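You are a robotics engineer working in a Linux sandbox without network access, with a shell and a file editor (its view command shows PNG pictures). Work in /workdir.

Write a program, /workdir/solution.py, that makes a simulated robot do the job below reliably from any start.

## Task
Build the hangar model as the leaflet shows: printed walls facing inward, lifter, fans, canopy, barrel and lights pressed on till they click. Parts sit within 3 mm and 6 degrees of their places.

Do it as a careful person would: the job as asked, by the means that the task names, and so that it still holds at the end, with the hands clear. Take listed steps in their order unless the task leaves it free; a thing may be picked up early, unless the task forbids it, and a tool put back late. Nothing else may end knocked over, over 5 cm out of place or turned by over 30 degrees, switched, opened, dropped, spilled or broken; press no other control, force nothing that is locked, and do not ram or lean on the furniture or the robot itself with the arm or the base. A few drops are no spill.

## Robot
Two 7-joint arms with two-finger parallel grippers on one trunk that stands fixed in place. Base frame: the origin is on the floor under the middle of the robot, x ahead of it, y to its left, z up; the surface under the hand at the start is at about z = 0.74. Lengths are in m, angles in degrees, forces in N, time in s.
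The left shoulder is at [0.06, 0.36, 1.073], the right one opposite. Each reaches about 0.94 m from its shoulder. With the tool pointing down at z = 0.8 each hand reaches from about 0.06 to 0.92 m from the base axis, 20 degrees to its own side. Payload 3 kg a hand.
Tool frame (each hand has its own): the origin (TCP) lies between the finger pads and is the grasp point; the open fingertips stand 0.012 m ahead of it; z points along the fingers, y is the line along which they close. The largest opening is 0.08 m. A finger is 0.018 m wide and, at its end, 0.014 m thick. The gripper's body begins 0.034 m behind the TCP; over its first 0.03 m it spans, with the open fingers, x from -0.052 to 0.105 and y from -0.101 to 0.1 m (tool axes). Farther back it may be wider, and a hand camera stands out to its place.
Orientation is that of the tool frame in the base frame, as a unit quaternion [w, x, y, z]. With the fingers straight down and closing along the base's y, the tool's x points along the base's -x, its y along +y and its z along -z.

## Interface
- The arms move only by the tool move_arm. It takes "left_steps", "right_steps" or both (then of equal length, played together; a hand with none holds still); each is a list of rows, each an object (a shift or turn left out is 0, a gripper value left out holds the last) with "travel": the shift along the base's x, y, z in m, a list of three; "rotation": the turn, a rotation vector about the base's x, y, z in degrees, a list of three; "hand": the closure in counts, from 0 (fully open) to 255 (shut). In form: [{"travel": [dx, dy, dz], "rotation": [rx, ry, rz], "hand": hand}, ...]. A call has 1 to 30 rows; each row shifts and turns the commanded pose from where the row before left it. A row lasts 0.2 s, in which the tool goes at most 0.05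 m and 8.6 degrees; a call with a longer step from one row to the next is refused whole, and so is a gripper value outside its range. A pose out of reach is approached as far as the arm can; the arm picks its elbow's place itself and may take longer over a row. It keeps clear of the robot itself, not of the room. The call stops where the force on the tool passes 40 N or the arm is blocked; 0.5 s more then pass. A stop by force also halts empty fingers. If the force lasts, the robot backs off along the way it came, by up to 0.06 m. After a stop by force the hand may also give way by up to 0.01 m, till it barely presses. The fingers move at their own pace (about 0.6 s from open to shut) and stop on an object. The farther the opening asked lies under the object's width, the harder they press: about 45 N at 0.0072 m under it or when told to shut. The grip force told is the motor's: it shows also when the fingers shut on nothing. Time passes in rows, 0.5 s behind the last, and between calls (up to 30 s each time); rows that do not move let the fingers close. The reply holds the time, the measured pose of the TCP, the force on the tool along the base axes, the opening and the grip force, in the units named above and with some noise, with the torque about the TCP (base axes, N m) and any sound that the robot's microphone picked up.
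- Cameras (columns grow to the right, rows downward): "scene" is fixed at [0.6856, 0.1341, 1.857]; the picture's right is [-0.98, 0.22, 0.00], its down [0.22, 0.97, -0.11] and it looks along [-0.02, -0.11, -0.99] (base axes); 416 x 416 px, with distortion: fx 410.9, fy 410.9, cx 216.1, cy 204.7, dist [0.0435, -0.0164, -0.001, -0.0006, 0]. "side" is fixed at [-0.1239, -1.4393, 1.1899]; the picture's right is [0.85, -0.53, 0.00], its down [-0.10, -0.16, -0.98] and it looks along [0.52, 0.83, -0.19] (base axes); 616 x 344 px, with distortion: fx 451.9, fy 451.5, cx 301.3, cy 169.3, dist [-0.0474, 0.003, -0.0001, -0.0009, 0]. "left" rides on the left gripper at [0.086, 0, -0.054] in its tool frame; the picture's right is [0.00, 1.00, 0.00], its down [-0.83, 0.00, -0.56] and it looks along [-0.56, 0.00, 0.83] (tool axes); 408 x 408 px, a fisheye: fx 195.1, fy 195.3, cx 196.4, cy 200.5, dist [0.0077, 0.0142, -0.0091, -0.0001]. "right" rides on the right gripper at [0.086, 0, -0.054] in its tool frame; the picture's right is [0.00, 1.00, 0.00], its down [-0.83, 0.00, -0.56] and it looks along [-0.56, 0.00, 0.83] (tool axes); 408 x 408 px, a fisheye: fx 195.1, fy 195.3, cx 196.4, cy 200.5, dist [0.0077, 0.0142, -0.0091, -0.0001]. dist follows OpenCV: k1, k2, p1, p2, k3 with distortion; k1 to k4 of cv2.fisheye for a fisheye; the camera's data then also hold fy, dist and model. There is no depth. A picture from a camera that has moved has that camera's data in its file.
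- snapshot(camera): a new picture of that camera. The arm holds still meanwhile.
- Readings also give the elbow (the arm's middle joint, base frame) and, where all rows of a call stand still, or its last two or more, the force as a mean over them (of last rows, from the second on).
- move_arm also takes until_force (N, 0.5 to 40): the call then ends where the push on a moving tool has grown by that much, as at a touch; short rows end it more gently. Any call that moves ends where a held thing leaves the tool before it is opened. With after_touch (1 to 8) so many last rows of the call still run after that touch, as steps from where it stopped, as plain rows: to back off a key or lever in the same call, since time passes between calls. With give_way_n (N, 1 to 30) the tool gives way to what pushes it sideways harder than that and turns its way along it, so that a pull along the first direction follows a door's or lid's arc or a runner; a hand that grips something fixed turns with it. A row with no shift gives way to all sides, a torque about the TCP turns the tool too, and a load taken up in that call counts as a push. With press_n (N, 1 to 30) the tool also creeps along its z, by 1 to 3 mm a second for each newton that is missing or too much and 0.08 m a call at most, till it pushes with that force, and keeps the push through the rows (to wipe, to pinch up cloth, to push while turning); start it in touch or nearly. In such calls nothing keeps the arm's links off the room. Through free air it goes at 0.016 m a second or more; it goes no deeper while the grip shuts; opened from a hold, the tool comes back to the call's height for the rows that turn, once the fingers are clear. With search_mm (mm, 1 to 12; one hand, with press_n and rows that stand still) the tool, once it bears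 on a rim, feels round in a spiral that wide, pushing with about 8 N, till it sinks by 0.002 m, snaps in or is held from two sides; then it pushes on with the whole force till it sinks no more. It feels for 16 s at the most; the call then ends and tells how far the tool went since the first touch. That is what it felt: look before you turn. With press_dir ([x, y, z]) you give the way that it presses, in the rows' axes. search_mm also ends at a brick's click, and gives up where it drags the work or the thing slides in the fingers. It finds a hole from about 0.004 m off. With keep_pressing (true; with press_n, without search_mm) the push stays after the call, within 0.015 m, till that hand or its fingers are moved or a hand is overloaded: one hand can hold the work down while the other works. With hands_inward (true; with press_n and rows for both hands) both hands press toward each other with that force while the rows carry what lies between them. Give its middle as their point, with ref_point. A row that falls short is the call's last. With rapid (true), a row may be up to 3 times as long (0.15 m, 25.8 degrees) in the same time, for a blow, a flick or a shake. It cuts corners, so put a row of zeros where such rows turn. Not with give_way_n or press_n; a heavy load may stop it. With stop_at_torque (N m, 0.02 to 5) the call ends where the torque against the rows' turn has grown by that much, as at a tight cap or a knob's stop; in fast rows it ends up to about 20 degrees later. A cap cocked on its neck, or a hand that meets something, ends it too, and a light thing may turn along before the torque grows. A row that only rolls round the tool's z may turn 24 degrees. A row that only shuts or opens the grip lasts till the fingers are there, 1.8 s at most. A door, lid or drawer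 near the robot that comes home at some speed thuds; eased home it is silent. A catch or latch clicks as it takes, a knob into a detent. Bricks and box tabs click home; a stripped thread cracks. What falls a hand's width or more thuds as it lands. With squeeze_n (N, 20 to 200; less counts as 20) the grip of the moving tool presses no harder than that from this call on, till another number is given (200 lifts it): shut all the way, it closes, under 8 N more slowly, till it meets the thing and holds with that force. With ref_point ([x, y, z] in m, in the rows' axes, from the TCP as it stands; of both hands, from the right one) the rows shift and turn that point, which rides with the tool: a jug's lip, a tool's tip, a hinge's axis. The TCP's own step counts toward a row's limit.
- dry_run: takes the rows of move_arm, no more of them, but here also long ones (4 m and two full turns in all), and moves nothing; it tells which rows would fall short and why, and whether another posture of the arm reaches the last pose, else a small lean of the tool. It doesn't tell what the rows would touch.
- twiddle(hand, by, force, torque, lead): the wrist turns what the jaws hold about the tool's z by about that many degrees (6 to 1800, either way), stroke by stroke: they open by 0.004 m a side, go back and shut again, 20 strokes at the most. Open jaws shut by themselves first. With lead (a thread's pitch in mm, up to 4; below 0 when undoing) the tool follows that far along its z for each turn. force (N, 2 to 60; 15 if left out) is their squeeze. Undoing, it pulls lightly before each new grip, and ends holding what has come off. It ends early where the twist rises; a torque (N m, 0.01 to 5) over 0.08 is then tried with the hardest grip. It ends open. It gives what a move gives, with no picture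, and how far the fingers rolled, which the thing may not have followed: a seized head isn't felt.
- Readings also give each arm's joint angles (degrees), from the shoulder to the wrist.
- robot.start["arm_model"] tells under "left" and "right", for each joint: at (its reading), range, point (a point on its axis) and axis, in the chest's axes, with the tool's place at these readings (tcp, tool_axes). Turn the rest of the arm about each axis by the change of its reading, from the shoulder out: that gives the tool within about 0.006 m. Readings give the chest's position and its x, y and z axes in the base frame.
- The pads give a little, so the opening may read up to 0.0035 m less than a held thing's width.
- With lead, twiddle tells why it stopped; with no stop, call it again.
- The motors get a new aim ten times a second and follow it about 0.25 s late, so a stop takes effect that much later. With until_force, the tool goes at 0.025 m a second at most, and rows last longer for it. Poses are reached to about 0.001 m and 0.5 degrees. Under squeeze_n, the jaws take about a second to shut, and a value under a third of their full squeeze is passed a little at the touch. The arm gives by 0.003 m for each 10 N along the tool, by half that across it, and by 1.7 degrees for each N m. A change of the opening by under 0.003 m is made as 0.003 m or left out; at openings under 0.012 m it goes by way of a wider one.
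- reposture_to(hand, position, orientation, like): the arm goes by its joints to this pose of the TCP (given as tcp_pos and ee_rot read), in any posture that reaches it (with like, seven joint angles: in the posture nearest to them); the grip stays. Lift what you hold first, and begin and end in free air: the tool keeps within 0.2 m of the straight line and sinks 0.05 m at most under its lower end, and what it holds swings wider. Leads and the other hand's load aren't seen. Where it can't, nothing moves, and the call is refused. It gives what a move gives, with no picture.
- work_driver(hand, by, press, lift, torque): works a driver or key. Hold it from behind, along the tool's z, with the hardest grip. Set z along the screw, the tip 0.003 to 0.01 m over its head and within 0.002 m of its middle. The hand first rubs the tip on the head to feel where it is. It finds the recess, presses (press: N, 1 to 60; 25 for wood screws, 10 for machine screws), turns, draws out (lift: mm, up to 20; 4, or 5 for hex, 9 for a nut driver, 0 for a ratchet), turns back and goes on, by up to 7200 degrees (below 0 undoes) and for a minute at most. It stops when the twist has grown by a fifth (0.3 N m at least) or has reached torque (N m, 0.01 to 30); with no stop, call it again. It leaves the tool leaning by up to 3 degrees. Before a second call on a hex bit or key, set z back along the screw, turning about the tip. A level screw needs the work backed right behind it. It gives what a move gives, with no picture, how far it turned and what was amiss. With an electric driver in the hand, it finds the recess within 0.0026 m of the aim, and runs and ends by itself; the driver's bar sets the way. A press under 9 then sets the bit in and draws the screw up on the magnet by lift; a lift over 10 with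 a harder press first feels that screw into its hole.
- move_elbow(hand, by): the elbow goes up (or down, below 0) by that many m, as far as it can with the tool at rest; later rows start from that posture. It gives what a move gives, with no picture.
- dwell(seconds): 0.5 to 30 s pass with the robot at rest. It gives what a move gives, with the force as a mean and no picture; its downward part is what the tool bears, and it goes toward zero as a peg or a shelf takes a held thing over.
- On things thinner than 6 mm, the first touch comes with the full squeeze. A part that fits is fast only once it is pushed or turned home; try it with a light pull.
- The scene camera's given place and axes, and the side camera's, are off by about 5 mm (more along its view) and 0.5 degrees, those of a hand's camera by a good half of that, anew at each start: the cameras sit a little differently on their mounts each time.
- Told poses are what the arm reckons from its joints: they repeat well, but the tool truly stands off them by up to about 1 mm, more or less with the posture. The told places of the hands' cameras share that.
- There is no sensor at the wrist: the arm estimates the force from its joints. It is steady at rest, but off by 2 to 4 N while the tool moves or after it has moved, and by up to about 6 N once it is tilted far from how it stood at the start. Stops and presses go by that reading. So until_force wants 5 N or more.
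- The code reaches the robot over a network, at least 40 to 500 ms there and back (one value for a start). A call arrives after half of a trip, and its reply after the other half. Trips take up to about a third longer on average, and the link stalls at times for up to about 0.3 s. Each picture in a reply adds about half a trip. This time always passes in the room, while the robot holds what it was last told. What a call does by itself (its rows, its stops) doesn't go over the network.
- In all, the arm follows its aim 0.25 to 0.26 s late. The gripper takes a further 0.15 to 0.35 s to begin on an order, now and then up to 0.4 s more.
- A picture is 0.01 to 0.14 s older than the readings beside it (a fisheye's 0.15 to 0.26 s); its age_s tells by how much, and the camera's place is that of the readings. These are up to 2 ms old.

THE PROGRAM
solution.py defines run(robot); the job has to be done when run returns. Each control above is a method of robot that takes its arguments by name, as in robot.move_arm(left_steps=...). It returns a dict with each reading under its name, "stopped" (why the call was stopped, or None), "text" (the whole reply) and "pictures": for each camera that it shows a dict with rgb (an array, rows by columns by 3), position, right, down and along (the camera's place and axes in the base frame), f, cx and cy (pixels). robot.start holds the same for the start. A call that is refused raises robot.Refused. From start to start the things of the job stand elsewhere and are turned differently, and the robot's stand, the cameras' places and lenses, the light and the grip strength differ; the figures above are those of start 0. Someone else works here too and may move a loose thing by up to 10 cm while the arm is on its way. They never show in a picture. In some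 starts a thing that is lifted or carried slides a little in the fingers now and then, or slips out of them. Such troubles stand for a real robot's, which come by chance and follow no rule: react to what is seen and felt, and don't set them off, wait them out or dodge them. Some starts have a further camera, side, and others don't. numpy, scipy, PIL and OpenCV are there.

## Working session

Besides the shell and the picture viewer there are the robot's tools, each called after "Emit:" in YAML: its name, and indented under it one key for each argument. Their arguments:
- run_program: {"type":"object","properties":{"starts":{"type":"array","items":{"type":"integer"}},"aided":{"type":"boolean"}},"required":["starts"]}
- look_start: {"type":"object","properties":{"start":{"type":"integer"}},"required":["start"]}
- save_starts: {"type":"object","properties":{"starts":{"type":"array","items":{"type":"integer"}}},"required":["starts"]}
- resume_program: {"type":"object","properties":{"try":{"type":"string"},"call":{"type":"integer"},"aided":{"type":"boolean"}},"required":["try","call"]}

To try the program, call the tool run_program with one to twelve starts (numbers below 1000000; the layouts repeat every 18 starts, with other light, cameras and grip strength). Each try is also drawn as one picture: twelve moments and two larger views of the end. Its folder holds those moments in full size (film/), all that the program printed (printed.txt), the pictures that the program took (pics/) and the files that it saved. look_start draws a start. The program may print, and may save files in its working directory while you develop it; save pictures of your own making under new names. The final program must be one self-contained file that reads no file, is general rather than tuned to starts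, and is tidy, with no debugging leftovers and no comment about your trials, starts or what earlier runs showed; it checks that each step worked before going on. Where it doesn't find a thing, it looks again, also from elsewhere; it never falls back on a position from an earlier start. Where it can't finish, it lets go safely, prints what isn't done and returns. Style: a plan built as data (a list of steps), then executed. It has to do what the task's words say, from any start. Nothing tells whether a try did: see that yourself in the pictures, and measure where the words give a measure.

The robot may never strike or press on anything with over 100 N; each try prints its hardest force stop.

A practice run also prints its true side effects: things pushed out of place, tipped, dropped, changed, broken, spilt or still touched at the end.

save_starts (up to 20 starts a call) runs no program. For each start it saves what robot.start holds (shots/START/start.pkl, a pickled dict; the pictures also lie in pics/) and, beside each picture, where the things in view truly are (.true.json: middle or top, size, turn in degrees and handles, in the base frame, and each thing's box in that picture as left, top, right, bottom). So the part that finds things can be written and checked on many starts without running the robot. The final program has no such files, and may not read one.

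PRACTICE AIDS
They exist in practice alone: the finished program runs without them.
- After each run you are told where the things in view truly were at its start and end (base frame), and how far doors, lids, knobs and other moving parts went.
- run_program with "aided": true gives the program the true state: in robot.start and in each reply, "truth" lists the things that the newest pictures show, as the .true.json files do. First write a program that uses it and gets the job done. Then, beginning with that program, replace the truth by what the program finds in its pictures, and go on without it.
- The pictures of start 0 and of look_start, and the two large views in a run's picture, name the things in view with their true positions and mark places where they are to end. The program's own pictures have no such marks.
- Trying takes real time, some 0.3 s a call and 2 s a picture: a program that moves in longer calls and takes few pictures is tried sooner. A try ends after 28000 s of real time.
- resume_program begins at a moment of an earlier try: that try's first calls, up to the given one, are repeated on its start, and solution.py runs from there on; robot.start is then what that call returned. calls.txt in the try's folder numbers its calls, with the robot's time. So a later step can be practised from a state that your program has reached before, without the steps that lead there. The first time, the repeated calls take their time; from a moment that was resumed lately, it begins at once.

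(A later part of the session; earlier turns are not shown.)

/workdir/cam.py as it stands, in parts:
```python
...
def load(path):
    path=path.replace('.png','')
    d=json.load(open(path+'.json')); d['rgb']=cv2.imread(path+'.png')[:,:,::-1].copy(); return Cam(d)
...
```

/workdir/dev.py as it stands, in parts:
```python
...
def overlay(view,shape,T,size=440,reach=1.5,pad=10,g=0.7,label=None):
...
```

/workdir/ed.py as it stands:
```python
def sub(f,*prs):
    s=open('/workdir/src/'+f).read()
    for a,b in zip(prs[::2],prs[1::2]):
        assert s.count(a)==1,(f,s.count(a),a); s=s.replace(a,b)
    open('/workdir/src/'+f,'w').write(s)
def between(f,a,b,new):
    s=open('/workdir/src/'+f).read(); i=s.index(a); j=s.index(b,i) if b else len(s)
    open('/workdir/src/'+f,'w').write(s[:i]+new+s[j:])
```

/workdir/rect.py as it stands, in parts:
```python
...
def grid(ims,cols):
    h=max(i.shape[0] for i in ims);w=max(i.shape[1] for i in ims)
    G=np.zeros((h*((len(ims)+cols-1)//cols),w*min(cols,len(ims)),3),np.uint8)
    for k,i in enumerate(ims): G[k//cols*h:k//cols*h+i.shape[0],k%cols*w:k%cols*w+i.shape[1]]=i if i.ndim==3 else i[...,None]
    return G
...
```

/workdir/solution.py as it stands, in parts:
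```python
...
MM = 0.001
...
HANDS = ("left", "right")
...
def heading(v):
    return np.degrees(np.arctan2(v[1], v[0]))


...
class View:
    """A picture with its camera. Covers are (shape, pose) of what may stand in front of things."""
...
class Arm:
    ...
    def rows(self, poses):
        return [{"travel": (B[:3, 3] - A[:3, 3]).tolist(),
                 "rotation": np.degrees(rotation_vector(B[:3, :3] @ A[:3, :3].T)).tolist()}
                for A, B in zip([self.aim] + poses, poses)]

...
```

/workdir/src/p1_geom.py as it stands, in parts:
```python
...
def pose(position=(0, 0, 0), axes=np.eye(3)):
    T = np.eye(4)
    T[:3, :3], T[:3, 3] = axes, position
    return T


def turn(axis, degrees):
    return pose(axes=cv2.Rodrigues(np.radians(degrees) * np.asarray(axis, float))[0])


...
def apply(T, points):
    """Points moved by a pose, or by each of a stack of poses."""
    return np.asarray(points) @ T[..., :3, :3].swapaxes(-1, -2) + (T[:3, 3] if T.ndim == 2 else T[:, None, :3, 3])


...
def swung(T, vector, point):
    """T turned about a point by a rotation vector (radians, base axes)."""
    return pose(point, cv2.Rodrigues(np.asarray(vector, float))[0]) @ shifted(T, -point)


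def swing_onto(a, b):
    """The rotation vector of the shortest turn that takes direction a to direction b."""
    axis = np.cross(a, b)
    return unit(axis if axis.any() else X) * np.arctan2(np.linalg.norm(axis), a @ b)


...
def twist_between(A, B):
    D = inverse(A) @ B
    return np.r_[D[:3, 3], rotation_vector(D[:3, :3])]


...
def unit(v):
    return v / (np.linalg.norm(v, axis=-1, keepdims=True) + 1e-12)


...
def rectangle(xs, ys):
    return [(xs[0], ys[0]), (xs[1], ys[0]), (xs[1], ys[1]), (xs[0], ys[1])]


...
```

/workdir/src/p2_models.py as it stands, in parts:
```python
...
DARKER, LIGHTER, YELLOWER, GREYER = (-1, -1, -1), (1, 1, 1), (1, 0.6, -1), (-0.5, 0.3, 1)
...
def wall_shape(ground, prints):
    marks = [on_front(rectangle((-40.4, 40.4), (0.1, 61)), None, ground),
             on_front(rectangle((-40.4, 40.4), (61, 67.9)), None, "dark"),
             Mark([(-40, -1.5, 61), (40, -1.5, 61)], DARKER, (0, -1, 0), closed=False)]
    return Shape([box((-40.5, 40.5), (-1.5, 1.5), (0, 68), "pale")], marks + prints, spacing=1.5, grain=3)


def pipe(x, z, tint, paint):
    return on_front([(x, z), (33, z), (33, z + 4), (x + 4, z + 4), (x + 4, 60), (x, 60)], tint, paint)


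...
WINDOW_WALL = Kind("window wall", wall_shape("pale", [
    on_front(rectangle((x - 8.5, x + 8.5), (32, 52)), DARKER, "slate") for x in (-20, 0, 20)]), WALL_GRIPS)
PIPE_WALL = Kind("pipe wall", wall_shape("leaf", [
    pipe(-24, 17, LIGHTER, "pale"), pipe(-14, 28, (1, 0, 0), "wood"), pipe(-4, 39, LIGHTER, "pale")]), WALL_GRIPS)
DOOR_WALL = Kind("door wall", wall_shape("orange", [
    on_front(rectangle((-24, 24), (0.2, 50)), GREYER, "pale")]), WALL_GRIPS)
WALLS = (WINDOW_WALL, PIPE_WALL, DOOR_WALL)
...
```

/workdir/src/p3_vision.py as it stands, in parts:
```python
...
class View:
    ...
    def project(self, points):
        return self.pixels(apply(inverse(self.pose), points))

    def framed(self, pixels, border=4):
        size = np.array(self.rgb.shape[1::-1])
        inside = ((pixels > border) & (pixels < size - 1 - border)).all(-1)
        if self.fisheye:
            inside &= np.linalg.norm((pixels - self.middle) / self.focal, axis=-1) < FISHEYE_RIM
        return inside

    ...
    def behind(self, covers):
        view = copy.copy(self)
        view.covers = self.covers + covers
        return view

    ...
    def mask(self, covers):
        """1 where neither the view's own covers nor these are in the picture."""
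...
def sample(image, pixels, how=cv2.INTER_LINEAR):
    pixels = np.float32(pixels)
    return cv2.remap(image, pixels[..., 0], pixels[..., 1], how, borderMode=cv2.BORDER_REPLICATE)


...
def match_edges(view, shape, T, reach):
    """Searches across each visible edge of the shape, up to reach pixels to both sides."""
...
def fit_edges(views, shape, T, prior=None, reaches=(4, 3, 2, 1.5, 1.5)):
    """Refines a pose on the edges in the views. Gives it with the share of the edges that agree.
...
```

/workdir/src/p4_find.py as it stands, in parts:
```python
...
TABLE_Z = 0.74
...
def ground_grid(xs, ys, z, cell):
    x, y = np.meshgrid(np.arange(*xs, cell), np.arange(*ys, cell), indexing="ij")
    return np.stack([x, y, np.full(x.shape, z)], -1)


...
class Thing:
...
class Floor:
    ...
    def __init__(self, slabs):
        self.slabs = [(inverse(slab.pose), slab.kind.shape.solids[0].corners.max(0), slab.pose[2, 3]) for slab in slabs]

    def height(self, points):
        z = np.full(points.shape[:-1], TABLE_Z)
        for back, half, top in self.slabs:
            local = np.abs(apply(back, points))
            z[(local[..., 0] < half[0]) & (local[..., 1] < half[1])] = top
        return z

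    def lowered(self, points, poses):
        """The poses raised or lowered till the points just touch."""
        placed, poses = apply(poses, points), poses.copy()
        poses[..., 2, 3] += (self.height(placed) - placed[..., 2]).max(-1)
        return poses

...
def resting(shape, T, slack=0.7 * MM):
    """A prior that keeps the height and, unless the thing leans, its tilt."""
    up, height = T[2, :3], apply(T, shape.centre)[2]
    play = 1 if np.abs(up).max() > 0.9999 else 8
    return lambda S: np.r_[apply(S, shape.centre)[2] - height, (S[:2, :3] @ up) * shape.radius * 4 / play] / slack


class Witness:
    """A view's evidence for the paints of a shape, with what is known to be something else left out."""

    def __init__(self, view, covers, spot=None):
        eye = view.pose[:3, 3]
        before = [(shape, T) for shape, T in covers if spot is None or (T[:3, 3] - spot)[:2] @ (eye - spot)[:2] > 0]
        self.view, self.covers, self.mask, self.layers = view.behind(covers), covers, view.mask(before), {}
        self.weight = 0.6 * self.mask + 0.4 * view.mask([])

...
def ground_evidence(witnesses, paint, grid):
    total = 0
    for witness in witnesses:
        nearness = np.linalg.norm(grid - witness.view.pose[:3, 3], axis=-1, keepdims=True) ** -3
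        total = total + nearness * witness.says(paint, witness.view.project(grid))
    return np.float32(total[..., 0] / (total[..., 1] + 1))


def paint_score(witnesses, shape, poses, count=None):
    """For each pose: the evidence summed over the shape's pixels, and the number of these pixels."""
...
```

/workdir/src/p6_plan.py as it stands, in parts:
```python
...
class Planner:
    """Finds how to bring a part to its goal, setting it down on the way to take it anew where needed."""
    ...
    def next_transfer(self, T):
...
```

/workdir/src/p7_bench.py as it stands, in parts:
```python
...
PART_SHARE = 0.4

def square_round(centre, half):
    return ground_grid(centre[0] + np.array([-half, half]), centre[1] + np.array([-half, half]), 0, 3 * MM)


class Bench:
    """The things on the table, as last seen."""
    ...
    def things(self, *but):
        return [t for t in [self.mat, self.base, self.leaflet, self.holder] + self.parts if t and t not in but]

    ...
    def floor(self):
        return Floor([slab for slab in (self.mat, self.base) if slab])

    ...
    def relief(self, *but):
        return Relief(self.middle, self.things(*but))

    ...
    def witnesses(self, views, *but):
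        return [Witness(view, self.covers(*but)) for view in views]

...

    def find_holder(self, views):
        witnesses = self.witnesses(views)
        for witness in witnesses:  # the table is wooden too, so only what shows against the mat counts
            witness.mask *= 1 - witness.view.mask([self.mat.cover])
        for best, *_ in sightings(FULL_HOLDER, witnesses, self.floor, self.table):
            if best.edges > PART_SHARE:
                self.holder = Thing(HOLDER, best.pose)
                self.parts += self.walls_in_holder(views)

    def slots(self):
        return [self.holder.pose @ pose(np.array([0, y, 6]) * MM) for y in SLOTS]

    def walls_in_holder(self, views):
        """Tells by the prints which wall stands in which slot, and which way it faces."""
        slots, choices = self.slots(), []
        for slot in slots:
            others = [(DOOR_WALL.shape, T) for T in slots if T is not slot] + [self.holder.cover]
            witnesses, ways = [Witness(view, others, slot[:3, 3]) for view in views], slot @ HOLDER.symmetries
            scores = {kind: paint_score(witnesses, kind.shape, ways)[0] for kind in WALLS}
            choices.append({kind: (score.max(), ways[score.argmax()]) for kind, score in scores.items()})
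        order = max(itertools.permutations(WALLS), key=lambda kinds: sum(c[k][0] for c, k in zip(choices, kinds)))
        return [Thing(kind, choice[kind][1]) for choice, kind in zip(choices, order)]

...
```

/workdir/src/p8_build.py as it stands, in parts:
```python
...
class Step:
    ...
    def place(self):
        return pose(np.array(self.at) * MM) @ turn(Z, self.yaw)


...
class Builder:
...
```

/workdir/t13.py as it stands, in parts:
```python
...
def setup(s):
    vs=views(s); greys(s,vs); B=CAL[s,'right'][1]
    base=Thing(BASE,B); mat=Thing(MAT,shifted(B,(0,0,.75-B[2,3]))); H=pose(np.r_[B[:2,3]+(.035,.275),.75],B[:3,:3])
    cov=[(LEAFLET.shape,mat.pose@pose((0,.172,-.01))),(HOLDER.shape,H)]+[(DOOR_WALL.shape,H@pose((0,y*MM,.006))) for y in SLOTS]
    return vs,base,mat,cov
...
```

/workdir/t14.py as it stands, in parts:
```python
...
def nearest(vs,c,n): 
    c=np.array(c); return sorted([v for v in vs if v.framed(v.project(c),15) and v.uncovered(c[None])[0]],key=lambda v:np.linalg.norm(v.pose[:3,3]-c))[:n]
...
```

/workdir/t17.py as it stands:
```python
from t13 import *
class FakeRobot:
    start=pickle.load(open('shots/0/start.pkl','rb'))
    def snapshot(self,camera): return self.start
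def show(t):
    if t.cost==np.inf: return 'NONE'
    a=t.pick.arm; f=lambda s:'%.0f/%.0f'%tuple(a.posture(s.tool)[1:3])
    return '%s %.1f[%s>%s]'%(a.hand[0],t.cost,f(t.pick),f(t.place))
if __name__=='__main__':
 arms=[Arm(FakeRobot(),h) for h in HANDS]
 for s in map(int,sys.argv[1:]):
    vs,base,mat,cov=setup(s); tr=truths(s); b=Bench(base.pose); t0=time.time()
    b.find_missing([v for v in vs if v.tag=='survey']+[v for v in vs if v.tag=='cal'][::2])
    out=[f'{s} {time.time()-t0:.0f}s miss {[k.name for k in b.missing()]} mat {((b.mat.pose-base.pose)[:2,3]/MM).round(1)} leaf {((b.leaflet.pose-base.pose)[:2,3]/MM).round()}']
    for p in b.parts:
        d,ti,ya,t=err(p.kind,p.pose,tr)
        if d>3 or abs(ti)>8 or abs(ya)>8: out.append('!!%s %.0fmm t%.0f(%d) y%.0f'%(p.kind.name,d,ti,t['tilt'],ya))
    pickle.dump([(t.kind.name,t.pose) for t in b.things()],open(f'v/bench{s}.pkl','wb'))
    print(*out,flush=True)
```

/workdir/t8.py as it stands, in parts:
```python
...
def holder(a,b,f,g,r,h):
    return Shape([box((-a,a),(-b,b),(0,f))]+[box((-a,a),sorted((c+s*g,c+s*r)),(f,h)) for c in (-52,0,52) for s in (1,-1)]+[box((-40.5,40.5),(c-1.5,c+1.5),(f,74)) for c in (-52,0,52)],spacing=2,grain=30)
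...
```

```bash
cd /workdir && cat > t18.py <<'E'
from t14 import *
ims=[]
for s in map(int,sys.argv[1:]):
    vs,base,mat,cov=setup(s); b=Bench(base.pose); b.mat=mat
    sv=[v for v in vs if v.tag=='survey']+[v for v in vs if v.tag=='cal'][::2]
    H=cov[1][1]; W=b.witnesses(sv)
    g=b.table+Z*.02
    wood=ground_evidence(W,'wood',g); green=ground_evidence(W,'green',g)
    ims+=[np.uint8(np.clip(x*127+128,0,255))[::-1,::-1] for x in (wood,green)]
    T=H@pose((0,.052,.006))
    for v in nearest([v for v in sv if v.pose[0,3]<T[0,3]-.02],T[:3,3],2): ims.append(overlay(v.behind(cov[1:4]),WINDOW_WALL.shape,T,300))
cv2.imwrite('v/a.png',grid(ims,4))
E
python3 t18.py 0 3 13
```

```text
(no output)
```

View /workdir/v/a.png

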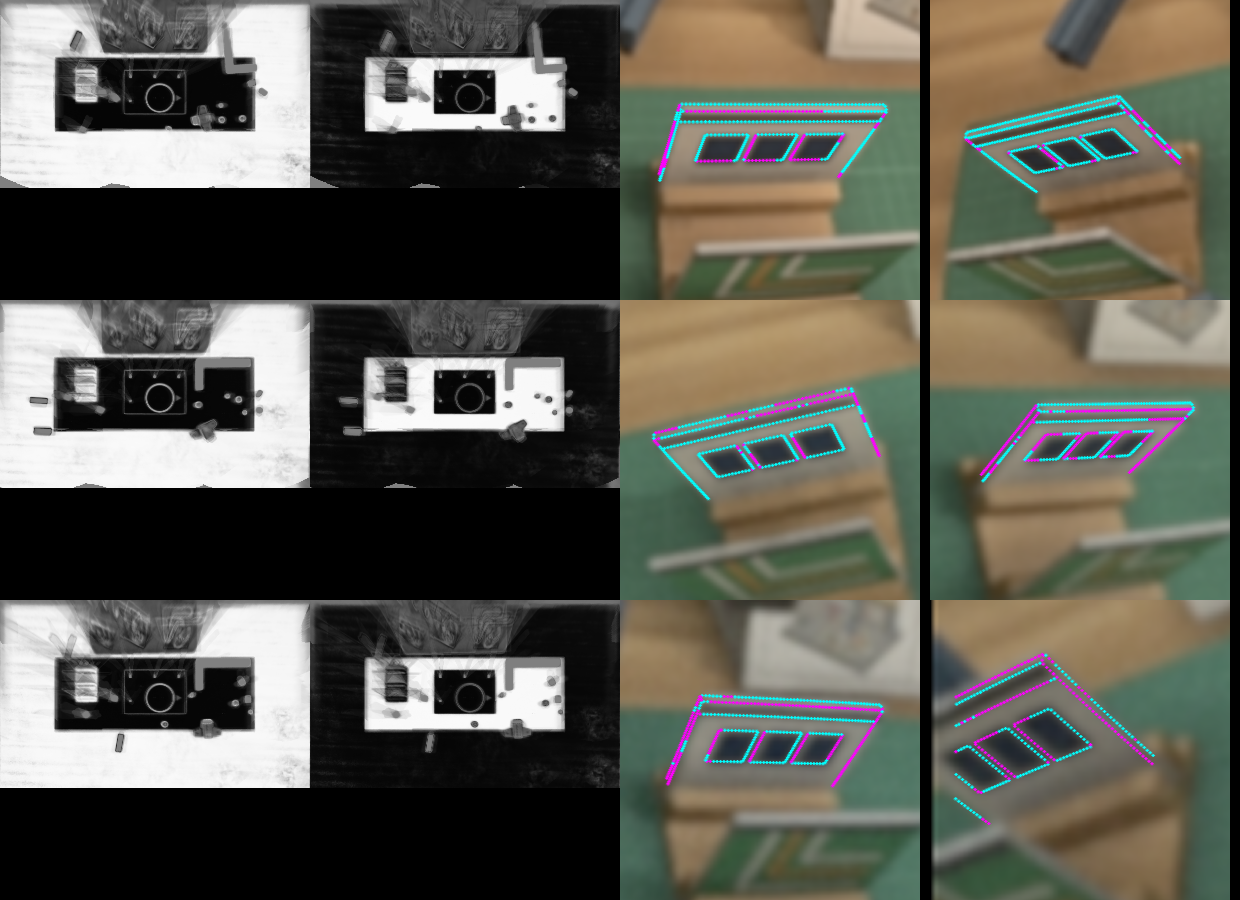

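```bash
cd /workdir && python3 - <<'E'
from ed import *
between('p7_bench.py','    def find_holder','    def slots','''    def find_holder(self, views):
        """Finds the wooden oblong that shows against the mat."""
        grid, witnesses, options = self.table + Z * 0.02, self.witnesses(views), []
        wood = ground_evidence(witnesses, "wood", grid) * (self.floor.height(grid) > TABLE_Z)
        for yaw in range(0, 180, 6):
            local = np.abs(apply(turn(Z, -yaw), ground_grid((-0.1, 0.101), (-0.1, 0.101), 0, 4 * MM)))
            outside = np.maximum(local[..., 0] - 0.04, local[..., 1] - 0.07)
            match = cv2.filter2D(wood, -1, np.float32(2 * (outside < 0) - 1 * (outside < 0.012)))
            options.append((match.max(), pose(grid.reshape(-1, 3)[match.argmax()] - Z * 0.01) @ turn(Z, yaw)))
        guess = max(options, key=lambda option: option[0])[1]
        T, share = fit_edges(views, FULL_HOLDER.shape, guess, resting(FULL_HOLDER.shape, guess), (6, 4, 3, 2, 1.5))
        if share > PART_SHARE:
            self.holder = Thing(HOLDER, T)
            self.parts += self.walls_in_holder(views)

''')
sub('p7_bench.py','''            witnesses, ways = [Witness(view, others, slot[:3, 3]) for view in views], slot @ HOLDER.symmetries
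            scores = {kind: paint_score(witnesses, kind.shape, ways)[0] for kind in WALLS}
''','''            near, ways = [view.behind(others) for view in views], slot @ HOLDER.symmetries
            scores = {kind: np.array([print_score(near, kind.shape, T) for T in ways]) for kind in WALLS}
''')
s=open('src/p3_vision.py').read()+'''

def print_score(views, shape, T):
    """The length of the shape's print that the views bear out, less a share of what they ought to show."""
    found = filter(None, (match_edges(view, shape, T, 1.5) for view in views))
    return sum((m.lengths * (m.weights * np.exp(-0.5 * m.offsets ** 2) - 0.3))[shape.tint[m.index].any(1)].sum()
               for m in found)
'''
open('src/p3_vision.py','w').write(s)
sub('p4_find.py','''    def __init__(self, view, covers, spot=None):
        eye = view.pose[:3, 3]
        before = [(shape, T) for shape, T in covers if spot is None or (T[:3, 3] - spot)[:2] @ (eye - spot)[:2] > 0]
        self.view, self.covers, self.mask, self.layers = view.behind(covers), covers, view.mask(before), {}
''','''    def __init__(self, view, covers):
        self.view, self.covers, self.mask, self.layers = view.behind(covers), covers, view.mask(covers), {}
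''')
E
export OMP_NUM_THREADS=1; (python3 t17.py 0 2 3 4 6 8 & python3 t17.py 9 10 11 13 14 15; wait)
```

```text
9 30s miss ['holder', 'window wall', 'pipe wall', 'door wall'] mat [ 0.6 -0.7] leaf [178.   4.]
0 31s miss ['pillar', 'pillar'] mat [-0.3  0. ] leaf [178.   4.] !!pipe wall 3mm t0(0) y179
2 30s miss [] mat [-0.3 -0. ] leaf [178. -28.] !!barrel 0mm t-43(111) y0
10 30s miss ['canopy'] mat [-0.1 -0.4] leaf [178.   0.] !!light 110mm t90(90) y-0
3 30s miss ['pillar'] mat [-0.5 -0.4] leaf [178.   0.] !!pipe wall 1mm t0(0) y180 !!barrel 0mm t-180(180) y-0
11 31s miss [] mat [-0.3 -0.3] leaf [178.   0.]
4 30s miss ['light'] mat [-0.7  0.7] leaf [178.   0.] !!window wall 3mm t0(0) y-0 !!pipe wall 3mm t0(0) y180 !!door wall 3mm t0(0) y180
13 30s miss [] mat [0.4 0.4] leaf [182.  44.] !!pipe wall 1mm t0(0) y180
6 31s miss [] mat [-0.6 -0.1] leaf [178.   4.] !!pipe wall 3mm t0(0) y179
14 31s miss [] mat [-0.9 -0.1] leaf [182.  -4.] !!window wall 4mm t0(0) y-0 !!pipe wall 4mm t0(0) y180 !!door wall 4mm t0(0) y-0
8 30s miss [] mat [-0.3  0.5] leaf [174.  40.] !!fan 201mm t90(0) y-0
15 31s miss [] mat [-0.4  0.1] leaf [178.   0.] !!barrel 1mm t22(68) y-0 !!canopy 3mm t107(31) y-76
```

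```bash
cd /workdir && cat > t18.py <<'E'
from t14 import *
ims=[]
for s in map(int,sys.argv[1:]):
    vs,base,mat,cov=setup(s); b=Bench(base.pose); b.mat=mat
    sv=[v for v in vs if v.tag=='survey']+[v for v in vs if v.tag=='cal'][::2]
    H=cov[1][1]; near=nearest(sv,H[:3,3],4); out=[]
    for dy in (-6,-3,0,3,6):
        G=H@pose((0,dy*MM,0)); T,sh=fit_edges(near,FULL_HOLDER.shape,G,resting(FULL_HOLDER.shape,G,.2*MM),(4,3,2,1.5,1.5)); out.append('%s %.2f'%((twist_between(H,T)[:3]/MM).round(1),sh))
    print(s,*out)
    b.holder=Thing(HOLDER,H); slots=b.slots()
    for slot in slots:
        others = [(DOOR_WALL.shape, T) for T in slots if T is not slot] + [b.holder.cover]
        print('   ',[[round(print_score([v.behind(others) for v in sv],k.shape,T)) for T in slot@HOLDER.symmetries] for k in WALLS])
    ims.append(overlay(near[0],FULL_HOLDER.shape,H,400))
    T=slots[1]
    for v in nearest([v for v in sv if v.pose[0,3]<T[0,3]-.02],T[:3,3],2): ims.append(overlay(v.behind(cov[1:3]),PIPE_WALL.shape,T,400))
cv2.imwrite('v/a.png',grid(ims,3))
E
python3 t18.py 9 4
```

```text
9 [ 0.5 -7.8  0.2] 0.41 [0.7 0.7 0.2] 0.66 [0.8 0.7 0.2] 0.66 [0.8 0.7 0.2] 0.66 [0.7 4.2 0.2] 0.39
    [[-56, 0], [-149, 0], [112, 0]]
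    [[-24, 0], [134, 0], [16, 0]]
    [[406, 0], [-24, 0], [36, 0]]
4 [-0.7 -6.5 -0. ] 0.35 [-0.8 -0.5 -0.1] 0.61 [-0.8 -0.5 -0.1] 0.61 [-0.8  3.   0.1] 0.40 [-0.7  6.3 -0. ] 0.34
    [[-58, 0], [-128, 0], [153, 0]]
    [[-129, 0], [71, 0], [-75, 0]]
    [[345, 0], [-4, 0], [16, 0]]
```

View /workdir/v/a.png

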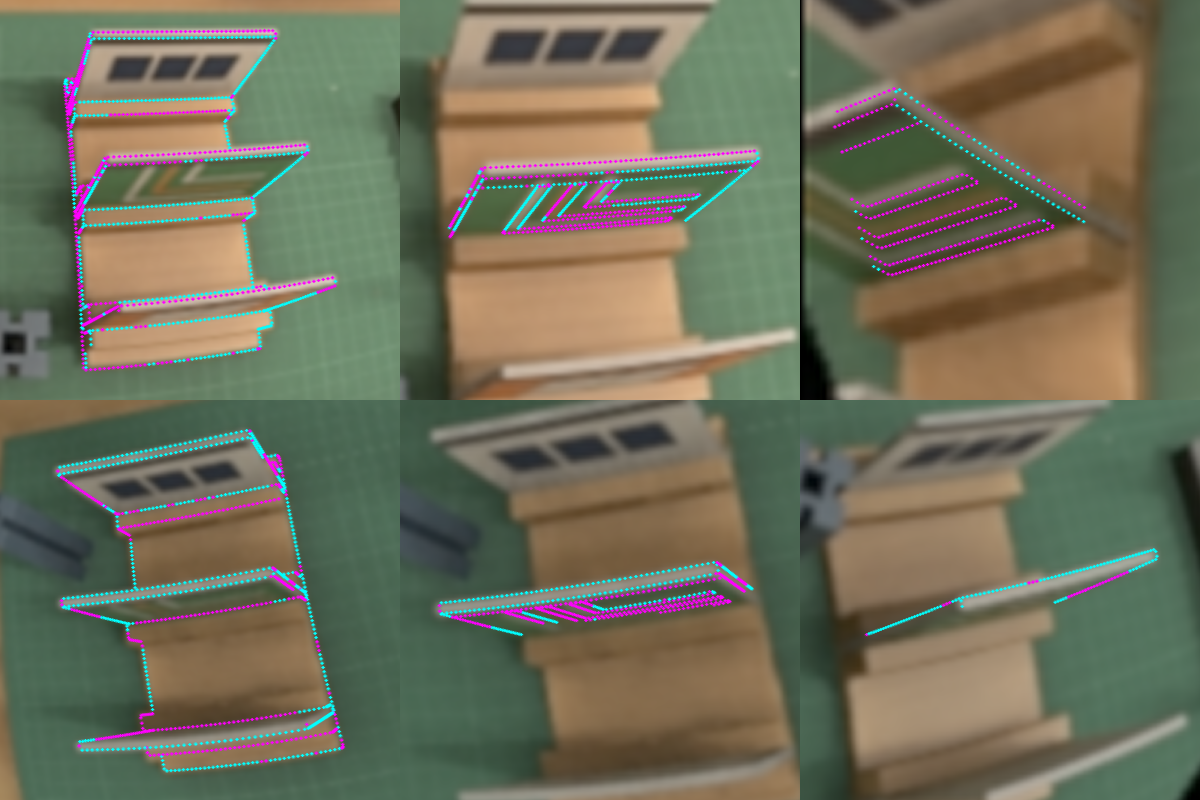

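```bash
cd /workdir && python3 - <<'E'
from ed import *
sub('p7_bench.py','''        T, share = fit_edges(views, FULL_HOLDER.shape, guess, resting(FULL_HOLDER.shape, guess), (6, 4, 3, 2, 1.5))
''','''        near, shape = nearest(views, guess[:3, 3], 4), FULL_HOLDER.shape
        T, share = max((fit_edges(near, shape, guess @ pose(Y * y * MM), resting(shape, guess, 0.2 * MM))
                        for y in range(-9, 10, 3)), key=lambda fit: fit[1])
''','''def square_round''','''def nearest(views, point, count):
    showing = [view for view in views if view.framed(view.project(point), 15)]
    return sorted(showing, key=lambda view: np.linalg.norm(view.pose[:3, 3] - point))[:count]


def square_round''')
E
cat > t18.py <<'E'
from t14 import *
ims=[]
for k in range(3):
  acc=0;wt=0
  for s in STARTS:
    vs,base,mat,cov=setup(s); H=cov[1][1]; sv=[v for v in vs if v.hand=='left']
    H,sh=fit_edges(nearest(sv,H[:3,3],8),FULL_HOLDER.shape,H,resting(FULL_HOLDER.shape,H,.2*MM))
    T=H@pose((0,SLOTS[k]*MM,.006)); F=T@pose((0,-.0015,0))@turn(X,90)
    u,q=np.meshgrid(np.arange(-50,50,.25),np.arange(75,-5,-.25)); P=apply(F,np.stack([u,q,0*u],-1)*MM)
    others=[(DOOR_WALL.shape,H@pose((0,y*MM,.006))) for y in SLOTS if y!=SLOTS[k]]
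    for v in sv:
        d=v.pose[:3,3]-apply(T,(0,0,.04)); c=unit(d)@F[:3,2]
        if c<.3: continue
        px=v.project(P); w=(c/np.linalg.norm(d))**4*sample(v.mask(others),px)*v.framed(px)
        acc=acc+w[...,None]*sample(v.rgb,px,cv2.INTER_CUBIC)/v.grey*130; wt=wt+w[...,None]
  im=gam(np.clip(acc/(wt+1e-9),0,255)[:,:,::-1]).copy()
  for z in range(0,75,10): cv2.line(im,(0,int((75-z)*4)),(12,int((75-z)*4)),(0,255,255)); cv2.line(im,(388,int((75-z)*4)),(400,int((75-z)*4)),(0,255,255))
  for x in range(-40,41,10): cv2.line(im,((x+50)*4,0),((x+50)*4,12),(0,255,255))
  ims.append(im)
cv2.imwrite('v/a.png',grid(ims,3))
E
python3 t18.py
```

```text
(no output)
```

View /workdir/v/a.png

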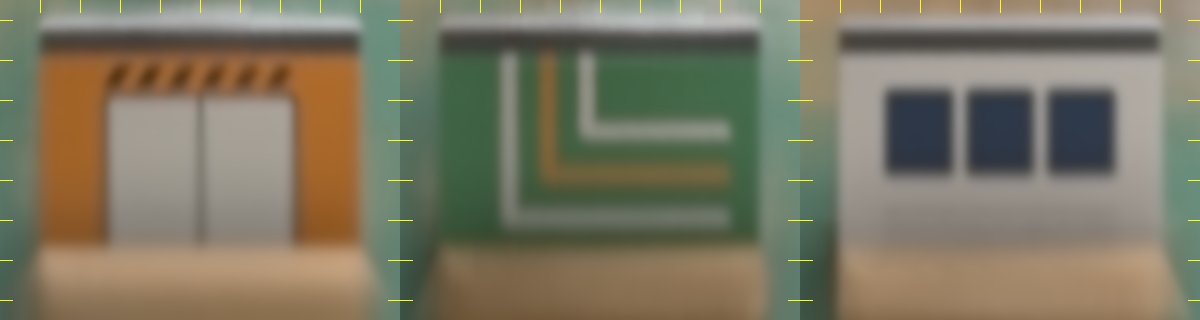

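```bash
cd /workdir && python3 - <<'E'
from ed import *
sub('p2_models.py','(0.1, 61)','(0.1, 62)','(61, 67.9)','(62, 67.9)','[(-40, -1.5, 61), (40, -1.5, 61)]','[(-40, -1.5, 62), (40, -1.5, 62)]',
'[(x, z), (33, z), (33, z + 4), (x + 4, z + 4), (x + 4, 60), (x, 60)]','[(x, z), (32.5, z), (32.5, z + 5), (x + 4, z + 5), (x + 4, 62), (x, 62)]',
'pipe(-24, 17, LIGHTER, "pale"), pipe(-14, 28, (1, 0, 0), "wood"), pipe(-4, 39, LIGHTER, "pale")','pipe(-24.5, 18, LIGHTER, "pale"), pipe(-15, 29, (1, 0, 0), "wood"), pipe(-5.3, 40, LIGHTER, "pale")',
'(32, 52)','(31, 52.7)','rectangle((-24, 24), (0.2, 50))','rectangle((-23.5, 23.5), (0.2, 51))')
E
grep -n "def nearest" -A3 src/p7_bench.py; export OMP_NUM_THREADS=1; (python3 t17.py 0 2 3 4 6 8 & python3 t17.py 9 10 11 13 14 15; wait)
```

```text
9:def nearest(views, point, count):
10-    showing = [view for view in views if view.framed(view.project(point), 15)]
11-    return sorted(showing, key=lambda view: np.linalg.norm(view.pose[:3, 3] - point))[:count]
12-
0 27s miss ['pillar', 'pillar'] mat [-0.3  0. ] leaf [178.   4.]
9 28s miss [] mat [ 0.6 -0.7] leaf [178.   4.]
2 27s miss [] mat [-0.3 -0. ] leaf [178. -28.] !!barrel 0mm t-43(111) y0
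10 28s miss ['canopy'] mat [-0.1 -0.4] leaf [178.   0.] !!light 110mm t90(90) y-0
3 28s miss ['pillar'] mat [-0.5 -0.4] leaf [178.   0.] !!pipe wall 1mm t0(0) y180 !!barrel 0mm t-180(180) y-0
11 29s miss [] mat [-0.3 -0.3] leaf [178.   0.]
4 28s miss ['light'] mat [-0.7  0.7] leaf [178.   0.]
13 28s miss [] mat [0.4 0.4] leaf [182.  44.]
6 28s miss [] mat [-0.6 -0.1] leaf [178.   4.]
14 28s miss [] mat [-0.9 -0.1] leaf [182.  -4.]
8 28s miss ['fan'] mat [-0.3  0.5] leaf [174.  40.]
15 27s miss [] mat [-0.4  0.1] leaf [178.   0.] !!barrel 1mm t22(68) y-0 !!canopy 4mm t106(31) y8
```

```bash
cd /workdir && cat > t19.py <<'E'
from t17 import *
KINDS={k.name:k for k in [MAT,BASE,LEAFLET,HOLDER,*WALLS,*KIT]}
def bench(s):
    L=[Thing(KINDS[n],T) for n,T in pickle.load(open(f'v/bench{s}.pkl','rb'))]
    b=Bench(L[1].pose); b.mat,b.leaflet,b.holder=L[0],L[2],L[3]; b.parts=L[4:]; return b
if __name__=='__main__':
 arms=[Arm(FakeRobot(),h) for h in HANDS]
 for s in map(int,sys.argv[1:]):
    b=bench(s); out=[str(s)]; t0=time.time()
    for step in PLAN:
        goal=b.base.pose@step.place; line=step.kind.name[:4]+':'
        for _ in range(4):
            ps=[p for p in b.parts if p.kind is step.kind and not p.built]
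            if not ps: break
            t,p=min([(Planner(arms,b.relief(p),b.floor,p.kind,goal,[]).next_transfer(p.pose),p) for p in ps],key=lambda o:o[0].cost)
            line+=show(t)+' '
            if t.cost==np.inf or t.final: p.pose=goal; p.built=True; break
            T=t.place.part; up=max((Z,X,-X,Y,-Y,-Z),key=lambda u:T[2,:3]@u)
            p.pose=b.floor.lowered(p.kind.shape.corners,swung(T,swing_onto(T[:3,:3]@up,Z),apply(T,p.kind.shape.centre)))
        out.append(line)
    print('%.0fs'%(time.time()-t0),*out,flush=True)
E
export OMP_NUM_THREADS=1; (timeout 500 python3 t19.py 2 4 6 & timeout 500 python3 t19.py 13 14 11; wait)
```

```text
4s 2 barr:r 5.7[18/-73>50/0] r 1.0[0/15>0/90]  lift:r 3.3[0/89>0/0] r 2.1[0/180>0/90]  fan:r 2.1[0/-5>0/180]  fan:r 1.3[0/16>0/15]  cano:r 2.2[0/109>0/0]  pill:l 1.2[0/-20>0/0]  pill:l 1.4[0/35>0/0]  pill:r 1.4[0/43>0/0]  pill:NONE  wind:l 1.7[0/-90>0/-90]  pipe:l 1.4[0/-90>0/0]  door:l 3.6[10/-90>10/-90]  rail:r 2.8[0/90>0/90]  ligh:r 1.2[0/15>0/15]  ligh:r 1.3[0/10>0/30] 
29s 4 barr:r 1.4[0/5>0/90]  lift:r 2.0[0/48>0/90]  fan:r 2.1[0/22>0/180]  fan:r 7.4[20/83>50/180] r 1.2[0/15>0/15]  cano:r 2.2[0/-73>0/0]  pill:l 1.2[0/-36>0/0]  pill:l 1.4[0/-14>0/0]  pill:l 2.2[0/-25>0/0]  pill:NONE  wind:l 1.7[0/-90>0/-90]  pipe:l 1.4[0/-90>0/0]  door:l 3.6[10/-90>10/-90]  rail:r 3.0[0/90>0/90]  ligh:r 1.2[0/0>0/15]  ligh:
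33s 13 barr:r 4.1[0/-1>0/45] l 2.4[0/-45>0/-90]  lift:r 2.9[2/184>0/90]  fan:r 4.3[20/26>20/15]  fan:r 1.5[0/-2>0/15]  cano:r 2.8[0/91>0/0]  pill:l 1.5[0/32>0/0]  pill:l 3.8[10/-99>10/0]  pill:l 6.0[30/-24>30/0]  pill:NONE  wind:l 11.4[10/-90>10/-45] l 7.9[30/-45>30/-90]  pipe:l 1.9[0/-90>0/0]  door:NONE  rail:NONE  ligh:r 3.3[10/-0>10/0]  ligh:r 3.6[10/73>10/45] 
5s 6 barr:r 6.9[30/12>50/135] l 1.4[0/-60>0/-90]  lift:r 2.9[10/92>0/90]  fan:r 3.4[0/71>0/180]  fan:r 3.3[10/6>10/15]  cano:l 2.3[0/-67>0/0]  pill:l 1.2[0/-3>0/0]  pill:l 1.4[0/23>0/0]  pill:l 2.3[0/-85>0/0]  pill:l 4.6[10/-37>10/0]  wind:l 2.0[0/-90>0/-90]  pipe:l 1.5[0/-90>0/0]  door:l 3.6[10/-90>10/-90]  rail:r 4.2[0/8>0/0] l 2.1[0/0>0/-90]  ligh:r 2.3[0/21>0/30]  ligh:r 3.1[10/17>10/45] 
42s 14 barr:r 6.4[30/-32>50/135] r 1.1[0/30>0/90]  lift:r 2.8[10/210>0/90]  fan:r 2.1[0/-4>0/180]  fan:r 10.1[10/15>10/0] r 6.2[40/0>30/-0] r 1.0[0/15>0/15]  cano:r 2.0[0/-46>0/0]  pill:l 1.3[0/-44>0/0]  pill:l 1.6[0/-39>0/0]  pill:l 3.5[10/-37>10/0]  pill:l 7.1[0/19>0/0] l 6.1[40/-180>50/-45] r 1.3[0/45>0/0]  wind:l 2.4[0/-90>0/-90]  pipe:l 1.5[0/-90>0/0]  door:r 3.5[10/90>10/90]  rail:r 3.0[0/90>0/90]  ligh:r 1.4[0/71>0/15]  ligh:r 6.9[30/3>50/45] r 1.1[0/30>0/45] 
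4s 11 barr:r 7.1[30/-27>50/45] r 1.1[0/30>0/90]  lift:l 4.2[12/14>0/-90]  fan:r 2.0[0/-7>0/180]  fan:r 1.4[0/1>0/15]  cano:r 2.4[0/163>0/0]  pill:l 1.3[0/-3>0/0]  pill:l 1.4[0/-7>0/0]  pill:r 1.5[0/81>0/0]  pill:NONE  wind:l 1.7[0/-90>0/-90]  pipe:l 1.4[0/-90>0/0]  door:l 3.6[10/-90>10/-90]  rail:r 2.6[6/135>0/90]  ligh:r 1.2[0/21>0/15]  ligh:r 1.3[0/1>0/30] 
```

```bash
cd /workdir && cat > build.sh <<'E'
#!/bin/sh
# build.sh [final] | build.sh 'RESUME="runs/009_start1/state3.pkl"'
cd /workdir
cat src/p*.py > solution.py
if [ "$1" != final ]; then cat src/z_debug.py >> solution.py; echo "$1" >> solution.py; fi
python3 -c "import ast;ast.parse(open('solution.py').read())"
E
chmod +x build.sh
cat > src/z_debug.py <<'E'


# ================= development only
import pickle, time, traceback, sys, io
np.set_printoptions(precision=2, suppress=True, linewidth=200)
RESUME = None
LOG, VIEWS, DBG = [], [], dict(calls=0, truth=None, clock=0, depth=0)
KINDS = {k.name: k for k in [MAT, BASE, LEAFLET, HOLDER, *WALLS, *KIT]}
SHAPES = {**{k.name: k.shape for k in KINDS.values()}, "post": POST_SHAPE, "palm": PALM, "f1": FINGERS[1], "f2": FINGERS[-1]}
def log(*a): LOG.append("#%d %s" % (DBG["calls"], "  " * DBG["depth"]) + " ".join(str(x) for x in a))
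def P(T): return "(%.1f %.1f %.1f y%.1f t%.1f)" % (*T[:3, 3] / MM, heading(T[:3, 0]), np.degrees(np.arccos(np.clip(abs(T[2, 2]), -1, 1))))
def TW(A, B): t = twist_between(A, B); return "[%.2f %.2f %.2f | %.2f %.2f %.2f]" % (*t[:3] / MM, *np.degrees(t[3:]))
def S(x):
    if isinstance(x, np.ndarray): return P(x) if x.shape == (4, 4) else str(x / MM)
    if isinstance(x, Arm): return x.hand
    if isinstance(x, Thing): return x.kind.name + P(x.pose)
    if isinstance(x, Step): return x.kind.name + str(x.at)
    if isinstance(x, Kind): return x.name
    if isinstance(x, Stance): return "%s%s c%.1f op%.0f" % (x.arm.hand, P(x.tool), x.cost, x.opening / MM) if x.arm else "none"
    if isinstance(x, Transfer): return "T%.1f %s > %s %s" % (x.cost, S(x.pick), S(x.place), x.final) if x.pick else "NONE"
    if isinstance(x, View): return "v%d" % x.n
    if isinstance(x, (list, tuple)): return "[" + " ".join(S(y) for y in x[:6]) + "]"
    if isinstance(x, float): return "%.4g" % x
    return str(x)
class Pk(pickle.Pickler):
    def persistent_id(self, o):
        if isinstance(o, Kind): return ("kind", o.name)
        if isinstance(o, Shape): return ("shape", next(n for n, s in SHAPES.items() if s is o))
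        if isinstance(o, Spy): return ("robot", 0)
        if isinstance(o, type) and o.__name__ in globals() and o.__module__ == __name__: return ("class", o.__name__)
def dump(o, path):
    with open(path, "wb") as f: Pk(f).dump(o)
def load(path, robot=None):
    class Un(pickle.Unpickler):
        def persistent_load(self, p): return {"kind": KINDS, "shape": SHAPES, "robot": {0: robot}, "class": globals()}[p[0]][p[1]]
    return Un(open(path, "rb")).load()
def _vstate(v):
    d = {k: x for k, x in v.__dict__.items() if k not in ("rgb", "likenesses")}; return d
def _vset(v, d):
    v.__dict__.update(d); v.likenesses = {}
    v.rgb = cv2.GaussianBlur(np.float32(cv2.imdecode(d["png"], 1)), (0, 0), 0.7)
View.__getstate__, View.__setstate__ = _vstate, _vset
def _vcopy(v): w = View.__new__(View); w.__dict__.update(v.__dict__); return w
View.__copy__ = _vcopy
class Spy:
    def __init__(self, robot): self._r = robot; self.start = robot.start; self.Refused = robot.Refused
    def __getattr__(self, name):
        def call(**kw):
            r = getattr(self._r, name)(**kw); DBG["calls"] += 1
            if name == "snapshot": DBG["truth"] = r.get("truth"); DBG["pic"] = r["pictures"][kw["camera"]]
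            elif name == "dry_run":
                if "fall short" in r["text"]: log("dry", r["text"][:200])
            else:
                h = kw.get("hand") or ("left" if "left_steps" in kw else "right"); rows = kw.get(h + "_steps", []); DBG["clock"] = r["clock"]
                d = np.sum([x.get("travel", [0, 0, 0]) for x in rows], 0) / MM
                log(".", h[0], name[:4], len(rows), d, *[f"{k}={v}" for k, v in kw.items() if "steps" not in k], *["hand=%d" % x["hand"] for x in rows[:1] if "hand" in x], "->", np.array(r[h + "_tcp_pos"]) / MM,
                    "F", r[h + "_ft_force"], "op%.1f" % (r[h + "_opening"] / MM), r.get("heard") or "", (r["stopped"] or "")[:110])
            return r
        return call
def trace(cls, name):
    f = getattr(cls, name, None)
    if f is None: return
    def g(self, *a, **k):
        log(name, *map(S, a)); DBG["depth"] += 1; t0 = time.process_time()
        try: r = f(self, *a, **k)
        except Trouble as e:
            if not getattr(e, "told", 0):
                e.told = 1; log("TROUBLE", e); print("#%d trouble: %s" % (DBG["calls"], e)); dump(DBG["builder"], "trouble%d.pkl" % DBG["calls"])
            raise
        finally: DBG["depth"] -= 1
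        if r is not None: log("=", S(r), "%.1fs" % (time.process_time() - t0))
        return r
    setattr(cls, name, g)
_look = Arm.look
def look(self, *a):
    v = _look(self, *a); v.n, v.call, v.truth, v.hand = len(VIEWS), DBG["calls"], DBG["truth"], self.hand
    v.png = cv2.imencode(".png", np.uint8(DBG["pic"]["rgb"]))[1]; v.tag = sys._getframe(1).f_code.co_name
    b = DBG["builder"].bench; v.things = [(t.kind, t.pose.copy(), t.built) for t in b.things(self.load)] if b else []
    v.held = (self.load.kind, self.grasp.copy()) if self.load else None
    VIEWS.append(_vstate(v)); log("look v%d" % v.n); return v
Arm.look = look
_fit = fit_edges
def fit_edges(views, shape, T, *a, **k):
    R, share = _fit(views, shape, T, *a, **k); who = sys._getframe(1).f_code.co_name
    if DBG.get("builder") and who not in ("judged", "<listcomp>", "<genexpr>", "calibrate", "find_base"):
        log("fit", who, next((n for n, s in SHAPES.items() if s is shape), "?"), P(R), TW(T, R), "%.2f" % share)
    return R, share
for _n in "survey study plan pick set_down sight fit let_go calibrate recover check insert press_home".split(): trace(Builder, _n)
for _n in "locate find_missing".split(): trace(Bench, _n)
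_init = Builder.__init__
def init(self, robot):
    DBG["builder"] = self
    if RESUME:
        self.__dict__.update(load("/workdir/" + RESUME, robot).__dict__); self.survey = lambda: None
        del PLAN[:int(RESUME.split("state")[1].split("_")[0])]
    else: _init(self, robot)
Builder.__init__ = init
_do, ALL = Builder.do, list(PLAN)
def do(self, step):
    self.__dict__.pop("survey", None)
    k = next(i for i, s in enumerate(ALL) if s is step); dump(self, "state%d_%d.pkl" % (k, DBG["calls"]))
    if k == 0: log("PARTS", *["\n      " + S(t) for t in self.bench.things()])
    log("STEP", k, S(step), "clock %.0f" % DBG["clock"]); return _do(self, step)
Builder.do = do
_run = run
def run(robot):
    t0 = time.time()
    try: _run(Spy(robot))
    except Exception: log(traceback.format_exc()); print(traceback.format_exc()[-600:])
    finally:
        open("log.txt", "w").write("\n".join(LOG)); dump(VIEWS, "views.pkl")
        if DBG.get("builder"): dump(DBG["builder"], "end.pkl")
        print("calls", DBG["calls"], "views", len(VIEWS), "clock", DBG["clock"], "real %.0f cpu %.0f" % (time.time() - t0, time.process_time()))
E
./build.sh
```

```text
(no output)
```

Emit:
run_program:
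  starts: [1]
  aided: true

```text
start 1: the program ran to its end; ended at 273 s after 121 calls; force stops 0; side effects: hangar hull is still touched; picture: runs/009_start1/film.png
truly, at the start (base frame, m): grooved pillar middle [0.662, 0.105, 0.785], turned 86.0 degrees; grooved pillar middle [0.543, -0.079, 0.785], turned 163.0 degrees; grooved pillar middle [0.592, 0.28, 0.785], turned -16.0 degrees; grooved pillar middle [0.722, 0.264, 0.785], turned -52.0 degrees; door wall panel middle [0.646, 0.185, 0.79], turned -90.0 degrees; pipe wall panel middle [0.698, 0.185, 0.79], turned -90.0 degrees; window wall panel middle [0.75, 0.185, 0.79], turned -90.0 degrees; corner rail middle [0.735, -0.365, 0.755], turned -90.0 degrees; warning light middle [0.641, -0.288, 0.76], turned -86.0 degrees; warning light middle [0.576, -0.441, 0.76], turned -121.0 degrees; lifter hull middle [0.561, -0.297, 0.763], turned 29.0 degrees; cockpit canopy middle [0.652, -0.235, 0.757], turned 172.0 degrees; fuel barrel middle [0.703, -0.44, 0.765], turned -90.0 degrees; lift fan middle [0.604, -0.5, 0.747], turned -67.0 degrees; lift fan middle [0.706, -0.502, 0.746], turned 170.0 degrees; slotted wall holder middle [0.698, 0.185, 0.76], turned -90.0 degrees
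truly, at the end (base frame, m): grooved pillar middle [0.662, 0.105, 0.785], turned 86.0 degrees; grooved pillar middle [0.543, -0.079, 0.785], turned 163.0 degrees; grooved pillar middle [0.592, 0.28, 0.785], turned -16.0 degrees; grooved pillar middle [0.722, 0.264, 0.785], turned -52.0 degrees; door wall panel middle [0.646, 0.185, 0.79], turned -90.0 degrees; pipe wall panel middle [0.698, 0.185, 0.79], turned -90.0 degrees; window wall panel middle [0.75, 0.185, 0.79], turned -90.0 degrees; corner rail middle [0.735, -0.365, 0.755], turned -90.0 degrees; warning light middle [0.641, -0.288, 0.76], turned -86.0 degrees; warning light middle [0.576, -0.441, 0.76], turned -121.0 degrees; lifter hull middle [0.561, -0.298, 0.763], turned 29.0 degrees; cockpit canopy middle [0.652, -0.235, 0.757], turned 172.0 degrees; fuel barrel middle [0.683, -0.04, 0.781], turned 11.0 degrees; lift fan middle [0.604, -0.5, 0.747], turned -67.0 degrees; lift fan middle [0.706, -0.502, 0.746], turned 170.0 degrees; hangar base middle [0.663, -0.09, 0.802], turned -90.0 degrees
#121 trouble: the fingers met something
ne 1633, in run
    builder.do(step)
    ~~~~~~~~~~^^^^^^
  File "solution.py", line 1736, in do
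    log("STEP", k, S(step), "clock %.0f" % DBG["clock"]); return _do(self, step)
                                                                 ~~~^^^^^^^^^^^^
  File "solution.py", line 1620, in do
    self.pick(part, transfer.pick)
    ~~~~~~~~~^^^^^^^^^^^^^^^^^^^^^
  File "solution.py", line 1698, in g
    try: r = f(self, *a, **k)
             ~^^^^^^^^^^^^^^^
  File "solution.py", line 1549, in pick
    raise Trouble("the fingers met something")
<run_path>.Trouble: the fingers met something

calls 121 views 43 clock 272.5 real 198 cpu 46
```

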